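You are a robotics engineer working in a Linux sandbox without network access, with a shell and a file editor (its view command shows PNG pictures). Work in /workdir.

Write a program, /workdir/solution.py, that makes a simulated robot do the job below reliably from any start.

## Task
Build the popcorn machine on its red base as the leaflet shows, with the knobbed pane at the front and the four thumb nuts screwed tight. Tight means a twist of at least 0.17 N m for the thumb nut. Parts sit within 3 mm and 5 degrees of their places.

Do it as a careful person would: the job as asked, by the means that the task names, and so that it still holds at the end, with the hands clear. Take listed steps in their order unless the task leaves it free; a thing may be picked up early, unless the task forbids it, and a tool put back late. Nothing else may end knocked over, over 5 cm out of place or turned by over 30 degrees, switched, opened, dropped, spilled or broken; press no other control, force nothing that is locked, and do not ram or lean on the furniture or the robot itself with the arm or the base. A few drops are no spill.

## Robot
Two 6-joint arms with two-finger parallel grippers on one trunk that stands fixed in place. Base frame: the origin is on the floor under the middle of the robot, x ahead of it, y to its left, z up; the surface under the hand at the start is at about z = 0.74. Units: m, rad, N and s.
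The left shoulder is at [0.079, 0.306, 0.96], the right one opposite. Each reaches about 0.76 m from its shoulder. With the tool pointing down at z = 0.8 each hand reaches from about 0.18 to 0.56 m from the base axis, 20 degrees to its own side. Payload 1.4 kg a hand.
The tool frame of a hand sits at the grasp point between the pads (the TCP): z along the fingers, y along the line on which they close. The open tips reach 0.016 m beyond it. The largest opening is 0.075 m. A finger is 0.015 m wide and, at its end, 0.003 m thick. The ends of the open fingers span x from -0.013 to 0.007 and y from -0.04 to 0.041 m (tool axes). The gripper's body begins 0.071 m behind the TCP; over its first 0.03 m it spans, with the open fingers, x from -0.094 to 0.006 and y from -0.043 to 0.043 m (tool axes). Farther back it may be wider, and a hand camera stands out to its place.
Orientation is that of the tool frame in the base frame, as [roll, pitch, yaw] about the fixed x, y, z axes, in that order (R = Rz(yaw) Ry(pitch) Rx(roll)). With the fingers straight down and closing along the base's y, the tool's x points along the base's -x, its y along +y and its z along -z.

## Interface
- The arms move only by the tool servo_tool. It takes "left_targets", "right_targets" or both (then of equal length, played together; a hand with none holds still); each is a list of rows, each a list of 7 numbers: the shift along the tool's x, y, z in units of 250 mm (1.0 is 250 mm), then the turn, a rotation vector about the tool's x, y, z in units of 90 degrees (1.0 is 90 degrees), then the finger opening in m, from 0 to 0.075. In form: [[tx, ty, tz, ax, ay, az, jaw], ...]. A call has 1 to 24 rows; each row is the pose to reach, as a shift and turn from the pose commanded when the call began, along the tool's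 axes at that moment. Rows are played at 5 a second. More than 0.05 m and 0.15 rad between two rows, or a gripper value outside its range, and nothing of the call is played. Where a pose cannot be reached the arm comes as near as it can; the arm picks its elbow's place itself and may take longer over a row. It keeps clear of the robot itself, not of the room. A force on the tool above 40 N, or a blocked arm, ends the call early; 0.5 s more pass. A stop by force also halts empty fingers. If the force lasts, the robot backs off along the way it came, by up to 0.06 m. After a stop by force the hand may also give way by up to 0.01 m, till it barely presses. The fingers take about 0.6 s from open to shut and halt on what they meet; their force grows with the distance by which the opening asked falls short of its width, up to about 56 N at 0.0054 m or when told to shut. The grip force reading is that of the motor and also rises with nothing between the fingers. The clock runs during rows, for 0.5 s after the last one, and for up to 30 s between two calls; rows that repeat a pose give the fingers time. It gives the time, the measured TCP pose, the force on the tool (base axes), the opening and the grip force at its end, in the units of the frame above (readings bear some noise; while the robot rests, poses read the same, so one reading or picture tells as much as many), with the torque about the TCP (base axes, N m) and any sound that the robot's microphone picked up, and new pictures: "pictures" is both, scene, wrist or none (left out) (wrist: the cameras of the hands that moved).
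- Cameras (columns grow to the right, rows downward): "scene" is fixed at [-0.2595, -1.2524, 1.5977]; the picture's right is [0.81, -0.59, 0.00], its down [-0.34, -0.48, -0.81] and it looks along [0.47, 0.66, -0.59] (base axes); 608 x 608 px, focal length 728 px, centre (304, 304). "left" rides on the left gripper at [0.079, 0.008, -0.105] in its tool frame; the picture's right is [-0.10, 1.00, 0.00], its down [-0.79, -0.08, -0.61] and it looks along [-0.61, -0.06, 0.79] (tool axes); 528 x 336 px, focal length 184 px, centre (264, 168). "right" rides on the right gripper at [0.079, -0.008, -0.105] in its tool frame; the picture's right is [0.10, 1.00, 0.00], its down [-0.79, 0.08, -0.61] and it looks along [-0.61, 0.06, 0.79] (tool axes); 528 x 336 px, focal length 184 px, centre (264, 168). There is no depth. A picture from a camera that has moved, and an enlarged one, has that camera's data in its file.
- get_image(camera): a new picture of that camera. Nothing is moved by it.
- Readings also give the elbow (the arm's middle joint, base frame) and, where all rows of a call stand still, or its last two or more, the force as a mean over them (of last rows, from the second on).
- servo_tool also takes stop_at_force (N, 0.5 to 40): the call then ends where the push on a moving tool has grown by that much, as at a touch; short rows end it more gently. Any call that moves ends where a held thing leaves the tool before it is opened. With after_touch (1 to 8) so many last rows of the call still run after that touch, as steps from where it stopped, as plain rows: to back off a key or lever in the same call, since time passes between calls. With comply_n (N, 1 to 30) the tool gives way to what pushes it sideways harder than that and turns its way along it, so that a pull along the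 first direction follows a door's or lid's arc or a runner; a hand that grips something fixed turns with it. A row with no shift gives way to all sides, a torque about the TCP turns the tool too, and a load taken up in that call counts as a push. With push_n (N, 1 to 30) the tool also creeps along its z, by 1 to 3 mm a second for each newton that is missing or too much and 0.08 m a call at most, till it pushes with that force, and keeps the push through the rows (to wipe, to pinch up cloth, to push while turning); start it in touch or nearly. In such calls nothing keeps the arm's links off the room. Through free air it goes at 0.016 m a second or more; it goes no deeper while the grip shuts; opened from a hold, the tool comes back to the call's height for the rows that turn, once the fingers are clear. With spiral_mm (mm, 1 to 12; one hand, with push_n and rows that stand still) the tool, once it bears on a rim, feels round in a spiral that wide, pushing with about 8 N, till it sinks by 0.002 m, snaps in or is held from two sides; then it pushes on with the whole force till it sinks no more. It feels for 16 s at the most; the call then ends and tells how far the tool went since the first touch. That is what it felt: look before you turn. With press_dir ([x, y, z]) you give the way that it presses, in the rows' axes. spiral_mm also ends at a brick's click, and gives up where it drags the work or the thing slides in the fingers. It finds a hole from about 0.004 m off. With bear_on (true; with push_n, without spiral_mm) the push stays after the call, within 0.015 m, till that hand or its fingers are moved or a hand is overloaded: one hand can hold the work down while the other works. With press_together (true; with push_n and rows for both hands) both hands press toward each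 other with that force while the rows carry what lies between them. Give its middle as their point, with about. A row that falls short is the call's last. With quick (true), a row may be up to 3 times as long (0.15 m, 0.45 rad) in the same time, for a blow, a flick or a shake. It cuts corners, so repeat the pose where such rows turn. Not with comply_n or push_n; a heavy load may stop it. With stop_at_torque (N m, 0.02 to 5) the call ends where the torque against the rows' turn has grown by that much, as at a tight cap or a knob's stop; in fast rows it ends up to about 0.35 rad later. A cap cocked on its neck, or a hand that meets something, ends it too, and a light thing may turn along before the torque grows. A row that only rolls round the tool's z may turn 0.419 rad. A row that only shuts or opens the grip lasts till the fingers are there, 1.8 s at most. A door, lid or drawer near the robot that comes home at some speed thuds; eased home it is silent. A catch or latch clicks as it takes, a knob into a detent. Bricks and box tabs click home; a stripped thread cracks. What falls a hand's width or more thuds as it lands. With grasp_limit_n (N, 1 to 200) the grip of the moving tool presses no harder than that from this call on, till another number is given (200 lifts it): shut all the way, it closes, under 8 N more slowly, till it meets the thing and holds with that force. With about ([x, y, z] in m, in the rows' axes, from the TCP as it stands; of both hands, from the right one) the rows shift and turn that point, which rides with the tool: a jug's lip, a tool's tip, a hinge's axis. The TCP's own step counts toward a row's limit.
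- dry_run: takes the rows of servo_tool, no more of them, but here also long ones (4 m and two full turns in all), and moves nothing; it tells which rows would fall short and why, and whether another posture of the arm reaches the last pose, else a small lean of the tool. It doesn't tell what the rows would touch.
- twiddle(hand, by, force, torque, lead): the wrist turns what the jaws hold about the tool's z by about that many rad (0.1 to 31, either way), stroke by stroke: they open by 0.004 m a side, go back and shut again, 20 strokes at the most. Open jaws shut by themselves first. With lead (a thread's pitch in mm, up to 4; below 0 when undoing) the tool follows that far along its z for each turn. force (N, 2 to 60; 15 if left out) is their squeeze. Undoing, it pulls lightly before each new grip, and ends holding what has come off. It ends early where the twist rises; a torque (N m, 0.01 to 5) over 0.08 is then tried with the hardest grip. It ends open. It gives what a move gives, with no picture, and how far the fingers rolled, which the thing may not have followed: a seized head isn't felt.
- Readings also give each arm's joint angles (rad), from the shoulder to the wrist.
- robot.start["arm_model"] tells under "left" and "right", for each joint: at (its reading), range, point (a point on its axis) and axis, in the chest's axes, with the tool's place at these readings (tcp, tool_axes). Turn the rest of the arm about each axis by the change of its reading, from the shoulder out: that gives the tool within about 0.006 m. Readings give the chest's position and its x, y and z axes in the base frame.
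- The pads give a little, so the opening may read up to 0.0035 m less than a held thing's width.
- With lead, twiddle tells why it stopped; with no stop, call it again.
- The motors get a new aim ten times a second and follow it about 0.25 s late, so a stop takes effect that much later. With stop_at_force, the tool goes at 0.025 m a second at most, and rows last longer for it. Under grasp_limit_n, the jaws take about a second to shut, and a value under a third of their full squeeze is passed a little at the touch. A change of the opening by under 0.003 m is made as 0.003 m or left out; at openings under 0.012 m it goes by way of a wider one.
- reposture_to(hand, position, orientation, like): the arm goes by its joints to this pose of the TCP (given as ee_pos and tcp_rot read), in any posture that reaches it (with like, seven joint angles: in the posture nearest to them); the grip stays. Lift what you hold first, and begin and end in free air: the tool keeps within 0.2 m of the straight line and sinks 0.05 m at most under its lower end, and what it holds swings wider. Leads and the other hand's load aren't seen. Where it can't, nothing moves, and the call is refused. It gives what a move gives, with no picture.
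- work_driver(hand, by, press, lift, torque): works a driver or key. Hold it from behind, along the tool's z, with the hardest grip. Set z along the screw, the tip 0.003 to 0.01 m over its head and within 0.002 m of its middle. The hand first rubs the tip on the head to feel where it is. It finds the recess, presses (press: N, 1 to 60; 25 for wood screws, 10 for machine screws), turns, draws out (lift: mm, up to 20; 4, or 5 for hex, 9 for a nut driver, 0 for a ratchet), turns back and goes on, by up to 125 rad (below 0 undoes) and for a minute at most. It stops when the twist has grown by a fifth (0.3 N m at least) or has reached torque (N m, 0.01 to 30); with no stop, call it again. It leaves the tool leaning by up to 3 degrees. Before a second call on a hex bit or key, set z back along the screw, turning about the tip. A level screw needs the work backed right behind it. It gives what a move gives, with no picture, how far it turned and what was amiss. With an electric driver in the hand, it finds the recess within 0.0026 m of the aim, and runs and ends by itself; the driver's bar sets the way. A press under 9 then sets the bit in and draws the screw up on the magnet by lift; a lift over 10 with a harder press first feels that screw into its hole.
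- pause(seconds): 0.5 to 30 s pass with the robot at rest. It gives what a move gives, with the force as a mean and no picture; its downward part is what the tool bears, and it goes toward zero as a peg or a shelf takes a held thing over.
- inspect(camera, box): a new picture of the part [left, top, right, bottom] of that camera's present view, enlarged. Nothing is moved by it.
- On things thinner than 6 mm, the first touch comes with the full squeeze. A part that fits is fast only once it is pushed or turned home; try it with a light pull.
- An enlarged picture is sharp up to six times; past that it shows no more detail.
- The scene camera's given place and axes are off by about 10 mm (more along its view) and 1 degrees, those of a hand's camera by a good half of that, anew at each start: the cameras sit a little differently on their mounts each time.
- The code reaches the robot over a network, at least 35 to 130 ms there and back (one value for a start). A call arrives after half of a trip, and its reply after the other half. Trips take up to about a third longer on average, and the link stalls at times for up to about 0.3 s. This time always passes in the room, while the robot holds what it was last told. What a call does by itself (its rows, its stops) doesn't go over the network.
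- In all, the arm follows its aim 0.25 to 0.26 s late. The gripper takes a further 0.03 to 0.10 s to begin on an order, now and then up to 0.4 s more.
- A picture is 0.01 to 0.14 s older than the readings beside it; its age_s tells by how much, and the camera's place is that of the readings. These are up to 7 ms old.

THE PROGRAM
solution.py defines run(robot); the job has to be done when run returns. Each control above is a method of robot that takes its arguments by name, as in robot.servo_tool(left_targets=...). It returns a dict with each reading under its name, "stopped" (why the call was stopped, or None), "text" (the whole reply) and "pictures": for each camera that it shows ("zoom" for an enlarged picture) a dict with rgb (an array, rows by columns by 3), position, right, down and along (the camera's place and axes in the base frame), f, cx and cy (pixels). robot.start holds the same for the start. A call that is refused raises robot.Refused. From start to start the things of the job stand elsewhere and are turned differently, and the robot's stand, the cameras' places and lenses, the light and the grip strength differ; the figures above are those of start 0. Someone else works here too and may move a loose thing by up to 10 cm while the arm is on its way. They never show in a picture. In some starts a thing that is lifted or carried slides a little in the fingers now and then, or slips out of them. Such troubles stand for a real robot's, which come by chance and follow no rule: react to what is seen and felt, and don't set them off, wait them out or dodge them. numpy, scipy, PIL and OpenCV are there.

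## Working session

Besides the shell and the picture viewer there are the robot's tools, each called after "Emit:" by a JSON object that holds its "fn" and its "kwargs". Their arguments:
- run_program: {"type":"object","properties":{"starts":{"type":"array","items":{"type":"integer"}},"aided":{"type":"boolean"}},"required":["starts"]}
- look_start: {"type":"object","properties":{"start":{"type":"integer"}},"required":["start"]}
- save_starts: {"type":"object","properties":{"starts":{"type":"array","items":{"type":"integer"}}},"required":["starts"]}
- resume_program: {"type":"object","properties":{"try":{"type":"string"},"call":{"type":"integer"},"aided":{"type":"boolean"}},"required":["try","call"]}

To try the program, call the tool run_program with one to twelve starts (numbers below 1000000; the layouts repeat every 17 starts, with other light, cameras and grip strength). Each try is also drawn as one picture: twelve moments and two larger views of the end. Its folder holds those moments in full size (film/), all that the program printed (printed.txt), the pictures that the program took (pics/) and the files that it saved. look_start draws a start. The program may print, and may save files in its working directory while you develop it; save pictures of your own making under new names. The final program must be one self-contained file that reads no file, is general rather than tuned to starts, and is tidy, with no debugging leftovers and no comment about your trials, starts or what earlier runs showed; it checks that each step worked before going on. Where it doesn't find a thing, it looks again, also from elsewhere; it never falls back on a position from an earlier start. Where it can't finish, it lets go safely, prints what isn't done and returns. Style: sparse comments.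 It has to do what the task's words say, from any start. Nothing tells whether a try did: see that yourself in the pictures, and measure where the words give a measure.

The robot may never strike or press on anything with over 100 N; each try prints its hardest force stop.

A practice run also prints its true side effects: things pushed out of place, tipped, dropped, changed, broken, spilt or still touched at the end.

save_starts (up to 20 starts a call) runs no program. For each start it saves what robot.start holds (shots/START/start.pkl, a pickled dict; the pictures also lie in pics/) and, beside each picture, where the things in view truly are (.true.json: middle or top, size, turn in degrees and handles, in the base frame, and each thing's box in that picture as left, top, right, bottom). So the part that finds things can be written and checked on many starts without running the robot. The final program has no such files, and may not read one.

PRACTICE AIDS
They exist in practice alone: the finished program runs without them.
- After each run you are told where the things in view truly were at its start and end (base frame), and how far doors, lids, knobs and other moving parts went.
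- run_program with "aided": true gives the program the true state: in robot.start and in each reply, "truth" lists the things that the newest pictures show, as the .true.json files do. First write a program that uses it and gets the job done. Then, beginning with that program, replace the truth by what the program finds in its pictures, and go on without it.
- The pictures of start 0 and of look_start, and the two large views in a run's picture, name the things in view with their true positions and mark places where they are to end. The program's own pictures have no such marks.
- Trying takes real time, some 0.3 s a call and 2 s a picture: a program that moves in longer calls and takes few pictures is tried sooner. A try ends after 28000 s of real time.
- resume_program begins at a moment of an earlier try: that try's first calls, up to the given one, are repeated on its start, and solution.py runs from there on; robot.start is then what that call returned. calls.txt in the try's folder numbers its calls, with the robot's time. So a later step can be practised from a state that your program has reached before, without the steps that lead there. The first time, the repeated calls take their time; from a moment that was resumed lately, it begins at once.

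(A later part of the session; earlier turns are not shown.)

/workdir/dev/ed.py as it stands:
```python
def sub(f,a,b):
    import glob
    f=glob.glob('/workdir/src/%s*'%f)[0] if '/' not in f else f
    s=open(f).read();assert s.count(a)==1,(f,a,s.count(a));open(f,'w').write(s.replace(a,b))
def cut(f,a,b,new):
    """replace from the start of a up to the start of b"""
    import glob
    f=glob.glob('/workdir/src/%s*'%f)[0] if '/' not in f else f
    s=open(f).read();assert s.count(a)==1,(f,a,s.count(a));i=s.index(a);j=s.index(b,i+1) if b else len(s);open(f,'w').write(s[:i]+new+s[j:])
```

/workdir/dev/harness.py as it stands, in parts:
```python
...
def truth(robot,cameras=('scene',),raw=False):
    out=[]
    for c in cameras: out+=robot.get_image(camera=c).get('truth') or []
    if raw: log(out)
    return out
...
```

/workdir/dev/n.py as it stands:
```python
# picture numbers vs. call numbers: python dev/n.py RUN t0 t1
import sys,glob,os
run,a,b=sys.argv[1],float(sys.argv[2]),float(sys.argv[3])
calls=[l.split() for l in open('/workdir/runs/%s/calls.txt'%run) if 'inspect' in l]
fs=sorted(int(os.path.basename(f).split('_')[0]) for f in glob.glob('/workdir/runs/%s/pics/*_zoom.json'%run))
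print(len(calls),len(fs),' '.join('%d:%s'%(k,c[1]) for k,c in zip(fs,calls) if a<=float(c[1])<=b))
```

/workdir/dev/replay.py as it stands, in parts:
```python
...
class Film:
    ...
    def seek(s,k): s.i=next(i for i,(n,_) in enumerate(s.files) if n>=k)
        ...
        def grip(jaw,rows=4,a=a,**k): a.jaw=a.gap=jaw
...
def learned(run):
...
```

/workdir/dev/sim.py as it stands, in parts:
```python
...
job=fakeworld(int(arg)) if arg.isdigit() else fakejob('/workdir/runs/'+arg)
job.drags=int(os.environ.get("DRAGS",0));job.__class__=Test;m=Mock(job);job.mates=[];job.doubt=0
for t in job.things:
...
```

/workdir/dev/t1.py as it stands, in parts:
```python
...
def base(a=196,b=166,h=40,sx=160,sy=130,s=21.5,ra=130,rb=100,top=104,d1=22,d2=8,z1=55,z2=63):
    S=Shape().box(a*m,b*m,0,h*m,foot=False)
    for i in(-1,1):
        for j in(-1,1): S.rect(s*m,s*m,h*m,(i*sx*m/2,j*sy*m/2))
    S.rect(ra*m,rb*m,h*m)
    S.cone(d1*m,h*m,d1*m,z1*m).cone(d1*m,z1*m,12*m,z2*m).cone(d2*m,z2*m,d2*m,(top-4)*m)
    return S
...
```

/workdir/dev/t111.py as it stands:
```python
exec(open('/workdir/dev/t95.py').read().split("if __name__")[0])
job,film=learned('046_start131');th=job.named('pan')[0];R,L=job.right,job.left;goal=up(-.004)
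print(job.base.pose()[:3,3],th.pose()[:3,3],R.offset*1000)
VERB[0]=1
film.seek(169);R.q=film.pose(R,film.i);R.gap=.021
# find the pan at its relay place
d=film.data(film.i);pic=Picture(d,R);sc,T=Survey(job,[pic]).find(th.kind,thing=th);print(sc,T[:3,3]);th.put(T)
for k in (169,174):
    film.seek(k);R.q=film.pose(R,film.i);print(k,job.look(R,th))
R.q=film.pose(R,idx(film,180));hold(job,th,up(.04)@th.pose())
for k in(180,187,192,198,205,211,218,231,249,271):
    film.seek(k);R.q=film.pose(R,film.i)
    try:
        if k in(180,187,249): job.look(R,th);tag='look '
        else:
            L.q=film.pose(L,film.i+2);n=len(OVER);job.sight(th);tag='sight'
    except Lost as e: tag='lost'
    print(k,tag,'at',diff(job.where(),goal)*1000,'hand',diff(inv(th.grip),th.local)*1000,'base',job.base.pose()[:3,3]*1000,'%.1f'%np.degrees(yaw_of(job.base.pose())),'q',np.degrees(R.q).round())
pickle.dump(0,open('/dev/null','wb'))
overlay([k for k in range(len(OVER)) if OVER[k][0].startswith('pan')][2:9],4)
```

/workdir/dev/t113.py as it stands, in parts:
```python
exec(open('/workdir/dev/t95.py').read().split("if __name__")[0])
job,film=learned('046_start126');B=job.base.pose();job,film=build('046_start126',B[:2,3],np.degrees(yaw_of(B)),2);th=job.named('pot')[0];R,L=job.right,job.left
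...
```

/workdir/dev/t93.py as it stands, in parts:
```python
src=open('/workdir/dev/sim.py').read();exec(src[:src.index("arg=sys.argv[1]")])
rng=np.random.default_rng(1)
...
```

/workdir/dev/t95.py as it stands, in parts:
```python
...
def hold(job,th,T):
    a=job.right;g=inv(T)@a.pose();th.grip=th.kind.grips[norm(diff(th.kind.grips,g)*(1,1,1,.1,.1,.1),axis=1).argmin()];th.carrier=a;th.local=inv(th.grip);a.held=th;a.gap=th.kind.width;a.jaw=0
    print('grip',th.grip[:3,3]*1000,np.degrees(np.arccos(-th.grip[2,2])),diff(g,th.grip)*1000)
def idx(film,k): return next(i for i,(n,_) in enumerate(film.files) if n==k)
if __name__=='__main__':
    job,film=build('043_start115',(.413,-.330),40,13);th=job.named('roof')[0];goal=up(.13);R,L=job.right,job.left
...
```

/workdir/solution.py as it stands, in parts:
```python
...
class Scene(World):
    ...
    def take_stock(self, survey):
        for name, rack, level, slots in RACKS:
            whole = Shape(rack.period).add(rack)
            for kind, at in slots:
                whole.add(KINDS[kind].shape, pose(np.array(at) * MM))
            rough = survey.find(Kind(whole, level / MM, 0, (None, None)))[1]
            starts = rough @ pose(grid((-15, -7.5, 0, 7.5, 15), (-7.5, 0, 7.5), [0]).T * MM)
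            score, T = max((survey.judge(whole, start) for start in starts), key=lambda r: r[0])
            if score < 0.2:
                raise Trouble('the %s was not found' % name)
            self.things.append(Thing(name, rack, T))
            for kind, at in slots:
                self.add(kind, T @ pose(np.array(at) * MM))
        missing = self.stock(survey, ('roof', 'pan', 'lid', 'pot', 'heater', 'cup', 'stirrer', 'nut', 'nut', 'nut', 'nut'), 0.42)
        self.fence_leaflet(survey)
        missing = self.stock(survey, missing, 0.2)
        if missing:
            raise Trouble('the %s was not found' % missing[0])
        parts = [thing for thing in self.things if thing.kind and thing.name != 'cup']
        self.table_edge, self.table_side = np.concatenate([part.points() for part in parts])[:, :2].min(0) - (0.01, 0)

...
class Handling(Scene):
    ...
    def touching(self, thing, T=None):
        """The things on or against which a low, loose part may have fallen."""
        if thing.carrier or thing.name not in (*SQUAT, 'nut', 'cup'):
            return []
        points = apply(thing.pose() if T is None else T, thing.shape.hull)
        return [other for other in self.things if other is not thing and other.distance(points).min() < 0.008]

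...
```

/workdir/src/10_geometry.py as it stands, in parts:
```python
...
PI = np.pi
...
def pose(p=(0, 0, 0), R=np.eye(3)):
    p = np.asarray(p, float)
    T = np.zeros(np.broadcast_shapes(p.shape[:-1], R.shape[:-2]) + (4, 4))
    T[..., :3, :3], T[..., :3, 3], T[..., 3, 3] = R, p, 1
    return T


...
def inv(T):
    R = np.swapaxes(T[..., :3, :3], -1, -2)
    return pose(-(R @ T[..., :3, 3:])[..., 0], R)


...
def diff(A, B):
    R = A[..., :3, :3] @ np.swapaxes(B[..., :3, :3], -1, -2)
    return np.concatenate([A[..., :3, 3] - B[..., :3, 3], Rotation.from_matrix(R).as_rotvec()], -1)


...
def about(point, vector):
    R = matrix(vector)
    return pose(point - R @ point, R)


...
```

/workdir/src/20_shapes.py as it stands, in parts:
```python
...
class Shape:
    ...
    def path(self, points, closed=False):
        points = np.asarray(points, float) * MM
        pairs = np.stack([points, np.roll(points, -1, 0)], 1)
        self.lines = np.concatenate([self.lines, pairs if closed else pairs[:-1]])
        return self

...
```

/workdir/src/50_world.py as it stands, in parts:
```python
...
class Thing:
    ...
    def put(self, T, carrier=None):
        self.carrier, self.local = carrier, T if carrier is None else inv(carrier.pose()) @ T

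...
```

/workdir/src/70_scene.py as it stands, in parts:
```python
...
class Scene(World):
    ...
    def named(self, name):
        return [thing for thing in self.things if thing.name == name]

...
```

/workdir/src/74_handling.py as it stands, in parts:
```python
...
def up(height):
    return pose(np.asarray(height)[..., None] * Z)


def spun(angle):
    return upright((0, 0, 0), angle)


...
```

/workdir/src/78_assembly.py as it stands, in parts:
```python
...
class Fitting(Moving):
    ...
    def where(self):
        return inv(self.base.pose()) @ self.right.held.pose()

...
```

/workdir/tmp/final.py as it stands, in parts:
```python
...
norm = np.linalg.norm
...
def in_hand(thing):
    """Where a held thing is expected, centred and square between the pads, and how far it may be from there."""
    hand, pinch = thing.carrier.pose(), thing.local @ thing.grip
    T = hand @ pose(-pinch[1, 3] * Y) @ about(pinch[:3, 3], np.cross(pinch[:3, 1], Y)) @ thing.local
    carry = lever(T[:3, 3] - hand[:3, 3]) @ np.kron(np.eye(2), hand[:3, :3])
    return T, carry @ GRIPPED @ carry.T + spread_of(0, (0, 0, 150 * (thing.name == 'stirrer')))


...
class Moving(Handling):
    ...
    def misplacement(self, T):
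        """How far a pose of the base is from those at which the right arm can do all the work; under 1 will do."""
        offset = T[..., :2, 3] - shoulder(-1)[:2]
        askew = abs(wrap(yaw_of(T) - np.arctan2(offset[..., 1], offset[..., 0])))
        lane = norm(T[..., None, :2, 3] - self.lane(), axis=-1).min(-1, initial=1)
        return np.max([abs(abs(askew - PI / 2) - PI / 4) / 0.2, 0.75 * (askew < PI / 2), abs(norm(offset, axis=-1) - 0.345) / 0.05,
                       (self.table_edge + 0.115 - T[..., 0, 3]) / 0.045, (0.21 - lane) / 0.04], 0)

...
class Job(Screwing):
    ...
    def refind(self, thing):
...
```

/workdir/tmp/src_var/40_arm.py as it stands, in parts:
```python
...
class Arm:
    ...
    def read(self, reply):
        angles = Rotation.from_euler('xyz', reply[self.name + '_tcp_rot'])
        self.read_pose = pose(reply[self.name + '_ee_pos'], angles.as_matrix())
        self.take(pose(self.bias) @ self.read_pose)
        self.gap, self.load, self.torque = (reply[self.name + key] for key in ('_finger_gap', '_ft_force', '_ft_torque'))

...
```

```bash
cd /workdir && (python -c "
import sys; sys.path.insert(0,'dev')
from replay import *
learned('046_start135')" > tmp/l135.txt 2>&1 &) ; (DOUBT=0.4 python dev/sim.py 041_start212/cp_learn.pkl 0 2>&1 | grep -v "^   " > tmp/smoke.txt &); ls runs/046_start135/film; python dev/n.py 046_start135 2000 3300 | cut -c1-6000
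```

```text
00_0s.png
01_75s.png
02_202s.png
03_483s.png
04_832s.png
05_1142s.png
06_1560s.png
07_2134s.png
08_2768s.png
09_3407s.png
10_3981s.png
11_4571s.png
800 800 1395:2002.2 1396:2002.3 1397:2002.9 1398:2003.0 1410:2020.0 1411:2020.1 1412:2020.8 1413:2020.9 1416:2027.6 1417:2027.7 1418:2028.3 1419:2028.4 1434:2063.9 1453:2095.7 1472:2136.0 1473:2136.1 1474:2136.6 1475:2136.7 1478:2141.8 1479:2141.8 1480:2142.5 1481:2142.6 1483:2146.6 1484:2146.7 1485:2147.4 1486:2147.5 1488:2150.4 1489:2150.5 1490:2151.3 1491:2151.4 1493:2158.2 1494:2158.2 1495:2158.9 1496:2159.0 1498:2162.0 1499:2162.1 1500:2162.8 1501:2162.9 1514:2192.2 1535:2228.8 1550:2260.0 1558:2281.5 1559:2281.5 1560:2282.3 1561:2282.4 1564:2290.2 1565:2290.3 1566:2291.0 1567:2291.1 1569:2294.6 1570:2294.6 1571:2295.3 1572:2295.4 1574:2298.2 1575:2298.2 1576:2299.2 1577:2299.2 1579:2303.2 1580:2303.3 1581:2303.9 1582:2304.0 1584:2310.3 1585:2310.3 1586:2311.0 1587:2311.1 1589:2313.7 1590:2313.7 1591:2314.4 1592:2314.5 1594:2320.0 1595:2320.1 1596:2320.6 1597:2320.7 1610:2350.2 1627:2377.8 1641:2408.0 1649:2429.5 1650:2429.5 1651:2430.1 1652:2430.1 1656:2439.1 1657:2439.1 1658:2439.8 1659:2439.9 1661:2443.7 1662:2443.8 1663:2444.5 1664:2444.6 1666:2451.0 1667:2451.1 1668:2451.8 1669:2451.9 1676:2467.0 1677:2467.0 1678:2467.8 1679:2467.9 1683:2476.6 1684:2476.6 1685:2477.4 1686:2477.4 1703:2513.4 1720:2542.9 1734:2573.9 1742:2595.4 1743:2595.5 1744:2596.4 1745:2596.5 1748:2600.7 1749:2600.8 1750:2601.8 1751:2601.9 1753:2605.6 1754:2605.6 1755:2606.6 1756:2606.6 1772:2630.5 1773:2630.6 1774:2631.3 1775:2631.4 1777:2637.5 1778:2637.6 1779:2638.4 1780:2638.5 1785:2652.0 1786:2652.1 1787:2652.8 1788:2652.9 1790:2659.5 1791:2659.6 1792:2660.6 1793:2660.7 1804:2684.2 1805:2684.2 1806:2685.0 1807:2685.1 1815:2707.6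 1816:2707.7 1817:2710.6 1818:2710.7 1824:2724.1 1839:2750.6 1848:2768.3 1849:2768.4 1850:2768.8 1851:2768.9 1854:2777.8 1855:2777.9 1856:2778.5 1857:2778.6 1859:2782.7 1860:2782.8 1861:2783.2 1862:2783.2 1864:2785.8 1865:2785.8 1866:2786.3 1867:2786.4 1872:2804.1 1873:2804.2 1874:2804.5 1875:2804.6 1880:2814.1 1881:2814.2 1882:2814.7 1883:2814.7 1885:2818.1 1886:2818.2 1887:2818.7 1888:2818.8 1898:2837.1 1899:2837.2 1900:2838.2 1901:2838.3 1908:2855.8 1911:2859.2 1917:2867.1 1923:2883.4 1927:2886.7 1928:2886.8 1929:2887.4 1930:2887.5 1932:2891.5 1933:2891.6 1934:2892.2 1935:2892.2 1937:2895.8 1938:2895.9 1939:2896.4 1940:2896.5 1949:2917.6 1950:2917.7 1951:2919.5 1952:2919.6 1960:2939.7 1965:2944.4 1970:2950.8 1976:2966.8 1979:2968.7 1980:2968.8 1981:2969.4 1982:2969.5 1985:2972.2 1986:2972.3 1987:2972.9 1988:2972.9 1990:2974.5 1991:2974.6 1992:2975.2 1993:2975.2 1996:2981.3 1997:2981.4 1998:2981.9 1999:2982.0 2110:3257.6 2116:3263.3 2121:3269.8 2127:3286.0 2130:3288.8 2131:3288.8 2132:3290.5 2133:3290.6 2136:3293.6 2137:3293.6 2138:3294.8 2139:3294.9 2141:3297.4 2142:3297.5 2143:3298.6 2144:3298.7
```

View /workdir/runs/046_start135/film.png

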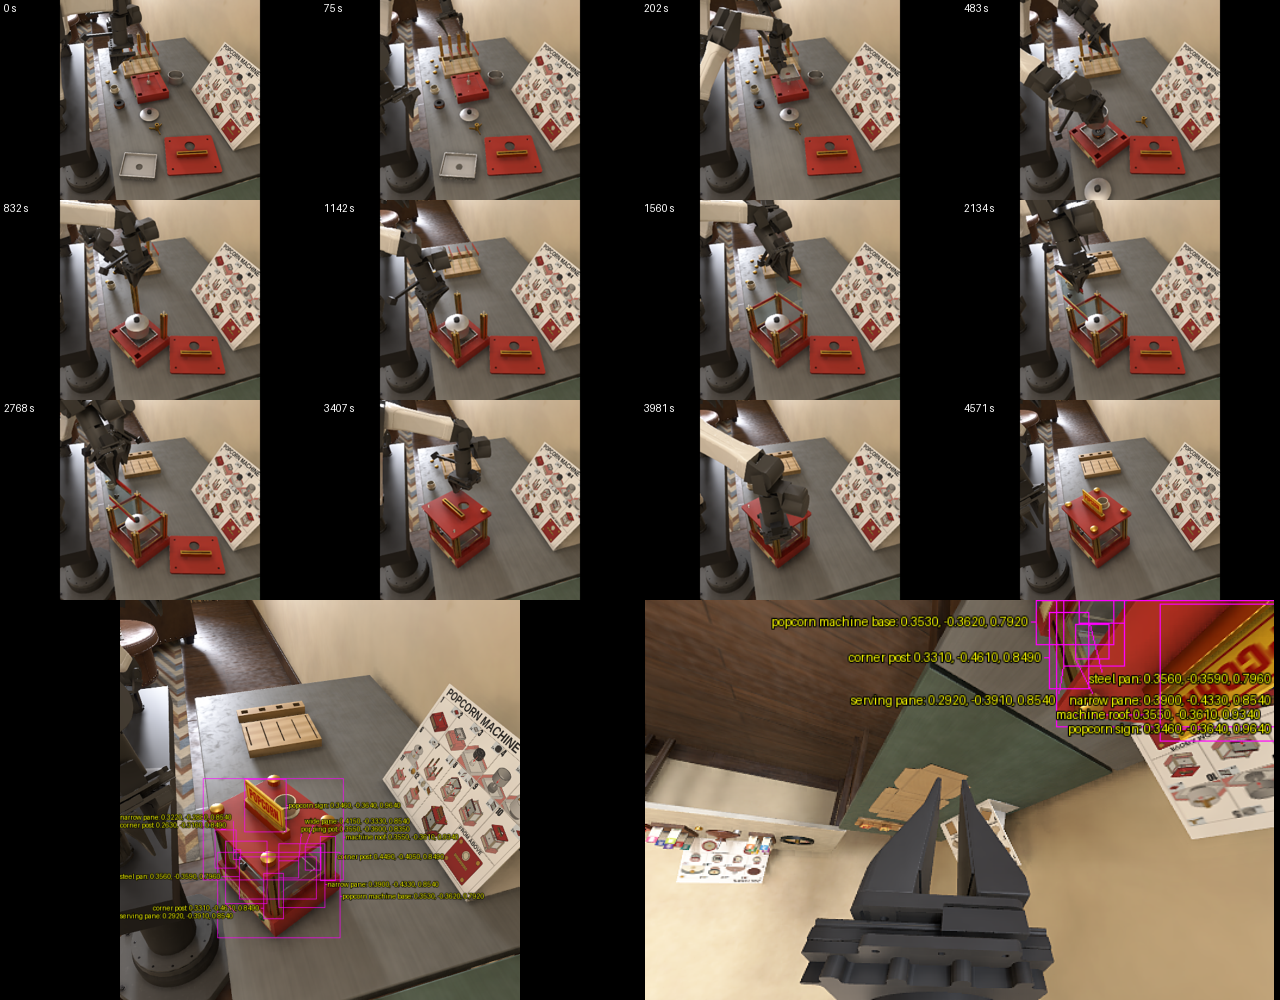

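```bash
cd /workdir && python - <<'E'
import glob,cv2,numpy as np,os
ks=[1474,1480,1485,1490,1495,1500,1560,1566,1571,1576,1581,1586,1591,1596,1651,1658,1663,1668,1678,1685,1744,1750,1755,1774,1779,1787,1792,1806,1817,1850]
W=312;H=W*336//528;ims=[]
for k in ks:
    im=cv2.resize(cv2.imread(glob.glob('runs/046_start135/pics/%d_*.png'%k)[0]),(W,H),interpolation=cv2.INTER_AREA)[::-1,::-1].copy();cv2.putText(im,str(k),(3,16),0,.55,(0,255,255),2);ims.append(im)
cv2.imwrite('tmp/x.png',np.vstack([np.hstack(ims[i:i+5]) for i in range(0,30,5)]))
E
awk '$2>2130 && $2<2200 {printf "%s:%s ", $2,substr($4,1,3)}' runs/046_start135/calls.txt; echo;  awk '$2>2278 && $2<2352 {printf "%s:%s ", $2,substr($4,1,3)}' runs/046_start135/calls.txt
```

```text
2134.4:ser 2135.9:ser 2136.0:ins 2136.1:ins 2136.6:ins 2136.7:ins 2139.9:rep 2141.7:ser 2141.8:ins 2141.8:ins 2142.5:ins 2142.6:ins 2146.5:ser 2146.6:ins 2146.7:ins 2147.4:ins 2147.5:ins 2150.4:ser 2150.4:ins 2150.5:ins 2151.3:ins 2151.4:ins 2158.1:ser 2158.2:ins 2158.2:ins 2158.9:ins 2159.0:ins 2161.9:ser 2162.0:ins 2162.1:ins 2162.8:ins 2162.9:ins 2166.1:ser 2167.4:ser 2169.5:rep 2174.9:ser 2176.4:ser 2181.9:ser 2183.5:ser 2184.3:rep 2185.2:ser 2186.2:ser 2187.4:rep 2192.2:ser 2192.2:ins 2197.4:rep 
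2279.6:ser 2281.4:ser 2281.5:ins 2281.5:ins 2282.3:ins 2282.4:ins 2288.4:rep 2290.1:ser 2290.2:ins 2290.3:ins 2291.0:ins 2291.1:ins 2294.5:ser 2294.6:ins 2294.6:ins 2295.3:ins 2295.4:ins 2298.1:ser 2298.2:ins 2298.2:ins 2299.2:ins 2299.2:ins 2303.1:ser 2303.2:ins 2303.3:ins 2303.9:ins 2304.0:ins 2310.2:ser 2310.3:ins 2310.3:ins 2311.0:ins 2311.1:ins 2313.6:ser 2313.7:ins 2313.7:ins 2314.4:ins 2314.5:ins 2320.0:ser 2320.0:ins 2320.1:ins 2320.6:ins 2320.7:ins 2323.7:ser 2325.1:ser 2326.9:rep 2332.3:ser 2334.1:ser 2339.5:ser 2341.1:ser 2341.9:rep 2342.8:ser 2343.8:ser 2344.9:rep 2350.1:ser 2350.2:ins 2351.6:rep 
```

View /workdir/tmp/x.png

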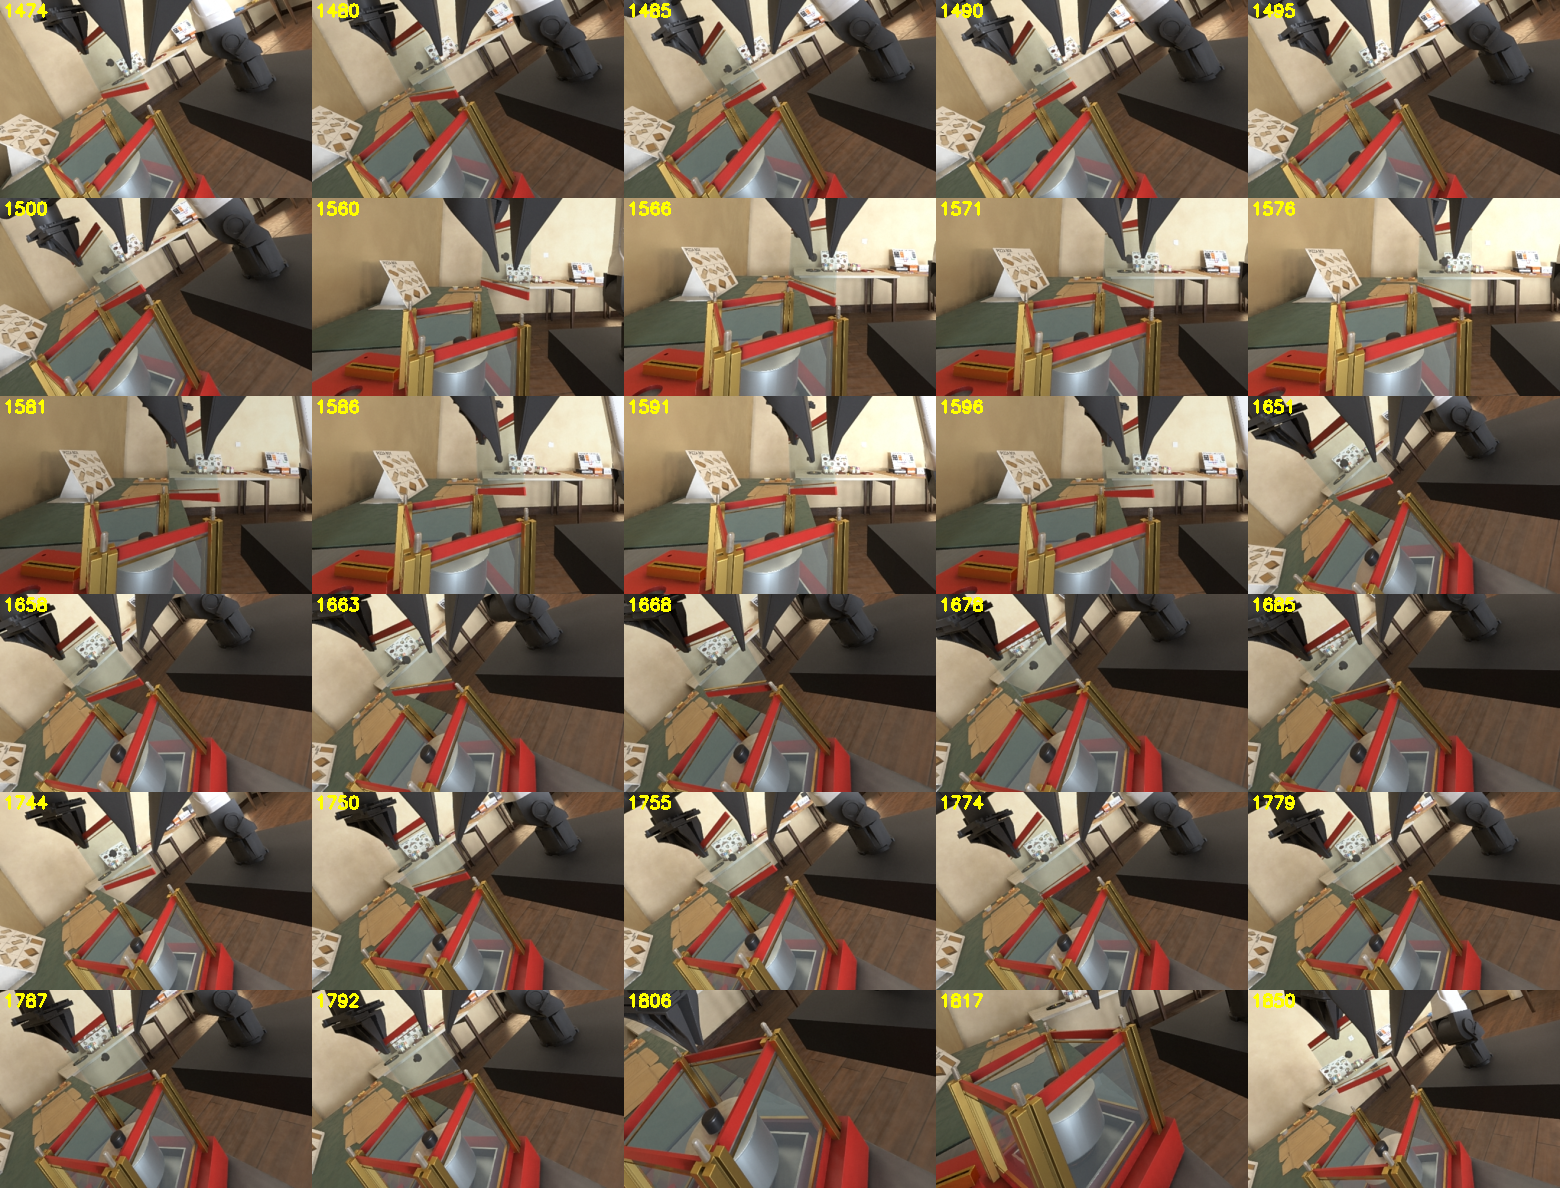

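```bash
cd /workdir && cat > dev/t115.py <<'E'
exec(open('/workdir/dev/t95.py').read().split("if __name__")[0])
def trial(job,film,th,k,goal):
    R,L=job.right,job.left
    def sight():
        film.seek(k);R.q=film.pose(R,film.i);L.q=film.pose(L,film.i+2);t=time.time();job.sight(th);return time.time()-t
    sight();sight();true,grip,B=th.local.copy(),th.grip.copy(),job.base.pose()
    print(th.name,diff(job.where(),goal)*1000,diff(inv(grip),true)*1000)
    for drop,swing in((0,0),(.009,0),(.014,0),(.008,.2),(.010,-.25),(.008,.45)):
        H=R.pose();T=inv(H)@about(H[:3,3],-swing*H[:3,1])@up(drop)@H@true
        th.local,th.grip=T,inv(T);job.base.put(B)
        try: t=sight();print('  ',drop,swing,diff(th.local,true)*1000,'%.1fs'%t)
        except Lost: print('  ',drop,swing,'lost')
job,film=learned('046_start131');th=job.named('pan')[0];R=job.right
R.q=film.pose(R,idx(film,192));hold(job,th,job.base.pose()@up(.068)@spun(PI));trial(job,film,th,192,up(-.004))
E
python dev/t115.py; cat tmp/smoke.txt | cut -c1-200 | tail -n 24
```

```text
grip [-62.5   0.   22. ] 40.000000000000014 [-1.6 -3.1  0.3 -2.8 -1.7 -6.6]
pan [    0.5    -0.5    71.9    12.4    -0.6 -3138.8] [-3.   0.5  1.5 -1.6 -2.8 12.4]
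   0 0 [ 0.1 -0.1 -0.2  1.1  1.  -0.2] 3.1s
   0.009 0 [ 0.1 -0.1 -0.2  1.7  0.  -0.6] 2.8s
   0.014 0 [ 0.1 -0.1 -0.2  0.5  0.4 -0.7] 3.8s
   0.008 0.2 [ 0.  -0.2 -0.1  0.3  0.3 -1. ] 3.8s
   0.01 -0.25 [ 0.  -0.2 -0.1  0.7  0.4 -0.6] 3.3s
   0.008 0.45 [ 0.  -0.1 -0.1 -0.2  0.1 -1. ] 3.7s
0 pan cpu 2 sim 57 pics 20 calls 29
1 heater cpu 3 sim 54 pics 20 calls 26
2 pot cpu 3 sim 52 pics 20 calls 26
3 stirrer cpu 3 sim 51 pics 20 calls 26
4 lid cpu 3 sim 51 pics 20 calls 25
5 post cpu 2 sim 68 pics 20 calls 30
6 post cpu 5 sim 96 pics 24 calls 48
7 post cpu 5 sim 102 pics 24 calls 48
8 post cpu 5 sim 100 pics 24 calls 49
9 narrow pane cpu 8 sim 79 pics 22 calls 38
10 narrow pane cpu 2 sim 79 pics 22 calls 36
11 wide pane cpu 5 sim 104 pics 23 calls 53
12 knobbed pane cpu 3 sim 73 pics 22 calls 36
13 roof cpu 2 sim 64 pics 20 calls 30
14 nut cpu 2 sim 123 pics 24 calls 56
15 nut cpu 3 sim 133 pics 24 calls 63
16 nut cpu 2 sim 129 pics 24 calls 59
17 nut cpu 3 sim 134 pics 24 calls 61
18 cup cpu 3 sim 62 pics 20 calls 30
19 sign cpu 2 sim 63 pics 22 calls 30
```

```bash
cd /workdir && cat > dev/t116.py <<'E'
import sys;sys.argv=['x','7']
src=open('/workdir/dev/sim.py').read();exec(src[:src.index("job.doubt=0")+11])
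job.table_side=getattr(job,'table_side',-.6)
calls=[]
def look(arm,thing,spread=None):
    ok=thing is job.base or norm(diff(thing.pose(),truth[thing])[:3])<.012 if thing in truth or thing is job.base else True
    calls.append((arm.name,thing.name,ok));return ok
job.look=look
sign=job.named('sign')[0];truth={sign:sign.pose()};sign.put(pose((.02,-.12,.22))@sign.pose());sign.dropped=True;job.doubt=.2
job.refind(sign);print(calls,diff(sign.pose(),truth[sign]));calls.clear()
pot=job.named('pot')[0];truth[pot]=pot.pose();job.doubt=.6;print(job.misplacement(job.base.pose()))
job.refind(pot);print(calls,job.drags,job.misplacement(job.base.pose()))
E
python dev/t116.py 2>&1 | tail -n 12 | cut -c1-400; python final.py; cp solution.py tmp/final_047.py; python -m pyflakes solution.py 2>&1 | head; diff tmp/final_046.py solution.py
```

```text
[('right', 'sign', np.False_), ('left', 'sign', np.False_), ('left', 'sign', np.True_)] [0. 0. 0. 0. 0. 0.]
3.6988112540982643
    drag plan 4.05 [ 467.5 -398.1  790. ] 1.6650191842302944 [('pan', np.float64(24.0)), ('heater', np.float64(19.0)), ('stirrer', np.float64(13.0)), ('lid', np.float64(-87.0)), ('roof', np.float64(25.0)), ('pane rack', np.float64(20.0))]
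    relay stirrer right 0.9 [345.1 -84.8 740. ] [-1.   1.7 29. ] [ 0.2 -0.3 -0.9]
    relay lid right 1.48 [349.7  33.4 740. ] [-0.  -1.9 31. ] [ 0.   0.3 -0.9]
    drag plan 7.4 [ 447.3 -419.4  790. ] 1.2869798929683252 [('pan', np.float64(9.0)), ('heater', np.float64(-9.0)), ('roof', np.float64(7.0))]
    drag plan 11.91 [ 415.4 -431.3  790. ] 0.9827766738915819 [('pan', np.float64(-14.0)), ('heater', np.float64(-39.0)), ('roof', np.float64(7.0))]
[('right', 'stirrer', True), ('right', 'stirrer', True), ('right', 'stirrer', True), ('right', 'stirrer', True), ('right', 'lid', True), ('right', 'lid', True), ('right', 'lid', True), ('right', 'lid', True), ('right', 'base', True), ('right', 'base', True), ('right', 'base', True), ('right', 'pot', np.True_)] 3 0.9827766738915819
lines 2527 longest 157
dev names ['seen']
unused defs []
unused globals []
unused attributes []
python3.13: No module named pyflakes
1037,1038c1037,1038
<     def __init__(self, world, pictures):
<         self.world, self.pictures, self.maps = world, pictures, {}
---
>     def __init__(self, world, pictures, reach=np.inf):
>         self.world, self.pictures, self.reach, self.maps = world, pictures, reach, {}
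1051,1052c1051,1052
<                 pixels = picture.project(points)
<                 weight = np.float32(seen / norm(points - picture.T[:3, 3], axis=-1) ** 4)[..., None]
---
>                 pixels, far = picture.project(points), norm(points - picture.T[:3, 3], axis=-1)
>                 weight = np.float32(seen * (far < self.reach) / far ** 4)[..., None]
1080c1080
<         return [upright((*self.cells[i, j], self.world.table), best_yaw[i, j]) for j, i in peaks_of(best, count, 9)]
---
>         return [upright((*self.cells[i, j], self.world.table), best_yaw[i, j]) for j, i in peaks_of(best, count, 9) if best[i, j] > 0]
1462c1462
<     """Poses to which a held thing may have slid or swung between the pads."""
---
>     """Poses to which a held thing may have slid or swung between the pads, after the one in which it was gripped."""
1464,1465c1464,1465
<     return [up(-drop) @ about(hand[:3, 3], swing * hand[:3, 1]) @ in_hand(thing)[0]
<             for swing in (0, 0.2, -0.2, 0.45, -0.45) for drop in (0.008, 0.016, 0.024, 0.034) if drop < thing.shape.hull[:, 2].max() / 2]
---
>     return [hand @ inv(thing.grip)] + [up(-drop) @ about(hand[:3, 3], swing * hand[:3, 1]) @ in_hand(thing)[0] for swing in (0, 0.2, -0.2, 0.45, -0.45)
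>                                        for drop in (0.008, 0.016, 0.024, 0.034) if drop < thing.shape.hull[:, 2].max() / 2]
1520c1520,1521
<         heading, tilt = np.c_[[0, 0], grid(degrees(0, 315, 45), (0.2, 0.35))]
---
>         props = self.touching(thing)
>         heading, tilt = np.c_[[0, 0], grid(degrees(0, 315, 45), (0.2, 0.35) + (0.6, 0.85) * (self.base in props))]
1523c1524
<         free = np.min([other.distance(apply(poses, hull)).min(-1) for other in self.touching(thing)], 0) > -0.002
---
>         free = np.min([other.distance(apply(poses, hull)).min(-1) for other in props], 0) > -0.002
1984a1986,1994
>     def weigh_hold(self, thing, pictures):
>         """Where the held part seems to have slid or swung, let both cameras decide how it lies in the hand."""
>         prior, spread = in_hand(thing)
>         near, far = (self.views(thing.shape, pictures[arm], thing) for arm in (self.right, self.left))
>         found = self.match(near, prior, spread, slips(thing))
>         rivals = [T for T in (slips(thing)[0], found[0] if found else prior) if norm(diff(T, prior) * (1, 1, 1, 0.06, 0.06, 0.06)) > 0.006]
>         if rivals:
>             thing.put(max((prior, *rivals), key=lambda T: fit(near, T, spread, 50)[1] + fit(far, T, spread + 2 * STEADY, 50)[1]), self.right)
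> 
1987c1997,2002
<         bodies, focus = [self.base, thing, *self.mates], apply(thing.pose(), at)
---
>         bodies, focus, held = [self.base, thing, *self.mates], apply(thing.pose(), at), self.right.held is thing
>         watched = bodies[any(mate.name == 'roof' for mate in self.mates):]
>         subjects = np.concatenate([body.points(0.008) for body in watched]), around(focus, 0.025)
>         pictures = {arm: [arm.close_up(points) for points in subjects] for arm in (self.right, self.left)}
>         if held and not self.blind(self.right, thing):
>             self.weigh_hold(thing, pictures)
1989c2004
<         priors, spreads = zip((level, STEADY), in_hand(thing) if self.right.held is thing else (thing.pose(), PLACED),
---
>         priors, spreads = zip((level, STEADY), in_hand(thing) if held else (thing.pose(), PLACED),
1995,1997c2010
<         watched = bodies[any(mate.name == 'roof' for mate in self.mates):]
<         for arm in (self.right, self.left):
<             pictures = [arm.close_up(np.concatenate([body.points(0.008) for body in watched])), arm.close_up(around(focus, 0.025))]
---
>         for arm in pictures:
2007,2008c2020,2021
<                 found = self.match(self.views(frame_shape() if framed else body.shape, pictures, body, *self.mates * framed), expected, spread,
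<                                    slips(thing) if body is self.right.held and body not in shown else (),
---
>                 found = self.match(self.views(frame_shape() if framed else body.shape, pictures[arm], body, *self.mates * framed), expected, spread,
>                                    slips(thing) if held and body is thing and arm is self.left and thing not in shown else (),
2062c2075
<         if wary:
---
>         if wary or self.check_hold(arm):
2064d2076
<         self.check_hold(arm)
2377,2379c2389,2391
<     def search(self, thing):
<         """Look for a thing where it was, then round about there, then all over the table."""
<         place, pictures, wrong = thing.pose()[:3, 3], [], []
---
>     def look_about(self, thing, pictures):
>         """Look for a thing close to where it is thought to be, with each camera in turn."""
>         place = thing.pose()[:3, 3]
2382,2386c2394
<         arms = self.nearest_first(place)
<         for arm in arms:
<             self.rest(arm)
<             arm.jaw = arm.jaw if arm.held else OPEN
<         for arm in arms:
---
>         for arm in self.nearest_first(place):
2396a2405,2419
>                 return True
>         return False
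> 
>     def search(self, thing):
>         """Look for a thing where it was, where it was taken from, round about there, then all over the table."""
>         before, pictures, wrong = (thing.carrier, thing.local), [], []
>         arms = self.nearest_first(thing.pose()[:3, 3])
>         for arm in arms:
>             self.rest(arm)
>             arm.jaw = arm.jaw if arm.held else OPEN
>         if self.look_about(thing, pictures):
>             return
>         if norm(diff(thing.home, thing.pose())[:3]) > 0.01:
>             thing.put(thing.home)
>             if self.look_about(thing, pictures):
2397a2421
>             thing.carrier, thing.local = before
2403c2427
<                 score, T = Survey(self, pictures).locate(thing, wrong)
---
>                 score, T = Survey(self, pictures, 0.45 if shift is None else 1).locate(thing, wrong)
2419a2444,2446
>         # A part that has fallen against the base drops back once that is drawn away.
>         if self.doubt > 0.5 and not self.drags and thing.carrier is None and thing is not self.base:
>             self.bring_base()
```

```bash
cd /workdir/dev && python - <<'E'
from ed import *
sub('80','''        if self.doubt > 0.5 and not self.drags and thing.carrier is None and thing is not self.base:
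''','''        if self.doubt > 0.3 and not self.drags and self.base in self.touching(thing):
''')
sub('74','''    return [hand @ inv(thing.grip)] + [up(-drop) @ about(hand[:3, 3], swing * hand[:3, 1]) @ in_hand(thing)[0] for swing in (0, 0.2, -0.2, 0.45, -0.45)
                                       for drop in (0.008, 0.016, 0.024, 0.034) if drop < thing.shape.hull[:, 2].max() / 2]
''','''    slid = [up(-drop) @ about(hand[:3, 3], swing * hand[:3, 1]) @ in_hand(thing)[0]
            for swing in (0, 0.2, -0.2, 0.45, -0.45) for drop in (0.008, 0.016, 0.024, 0.034) if drop < thing.shape.hull[:, 2].max() / 2]
    return [hand @ inv(thing.grip), *slid]
''')
sub('74','''"""Poses to which a held thing may have slid or swung between the pads, after the one in which it was gripped."""''','''"""The pose in which a held thing was gripped, and those to which it may have slid or swung between the pads."""''')
E
cd ..; grep -n "propose(" src/*; python dev/t116.py 2>&1 | tail -n 3 | cut -c1-300; python final.py; cp solution.py tmp/final_047.py; cp -r src src_bak22; python dev/t111.py 2>&1 | grep "^198"; python -c "import solution; print('ok')"
```

```text
src/62_search.py:41:    def propose(self, shape, level, count):
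src/62_search.py:97:        for T in [*hints, *self.propose(outline, level, 30)]:
[('right', 'sign', np.False_), ('left', 'sign', np.False_), ('left', 'sign', np.True_)] [0. 0. 0. 0. 0. 0.]
3.6988112540982643
[('right', 'pot', np.True_)] 0 3.6988112540982643
lines 2528 longest 157
dev names ['seen']
unused defs []
unused globals []
unused attributes []
198 sight at [   -0.6     0.3    62.1    -2.9     2.7 -3136.5] hand [-3.   0.5  1.2  1.8 -2.6 10.8] base [ 584.1 -177.7  788.2] -74.7 q [ 6. 41. 82. 19. -6. -8.]
ok
```

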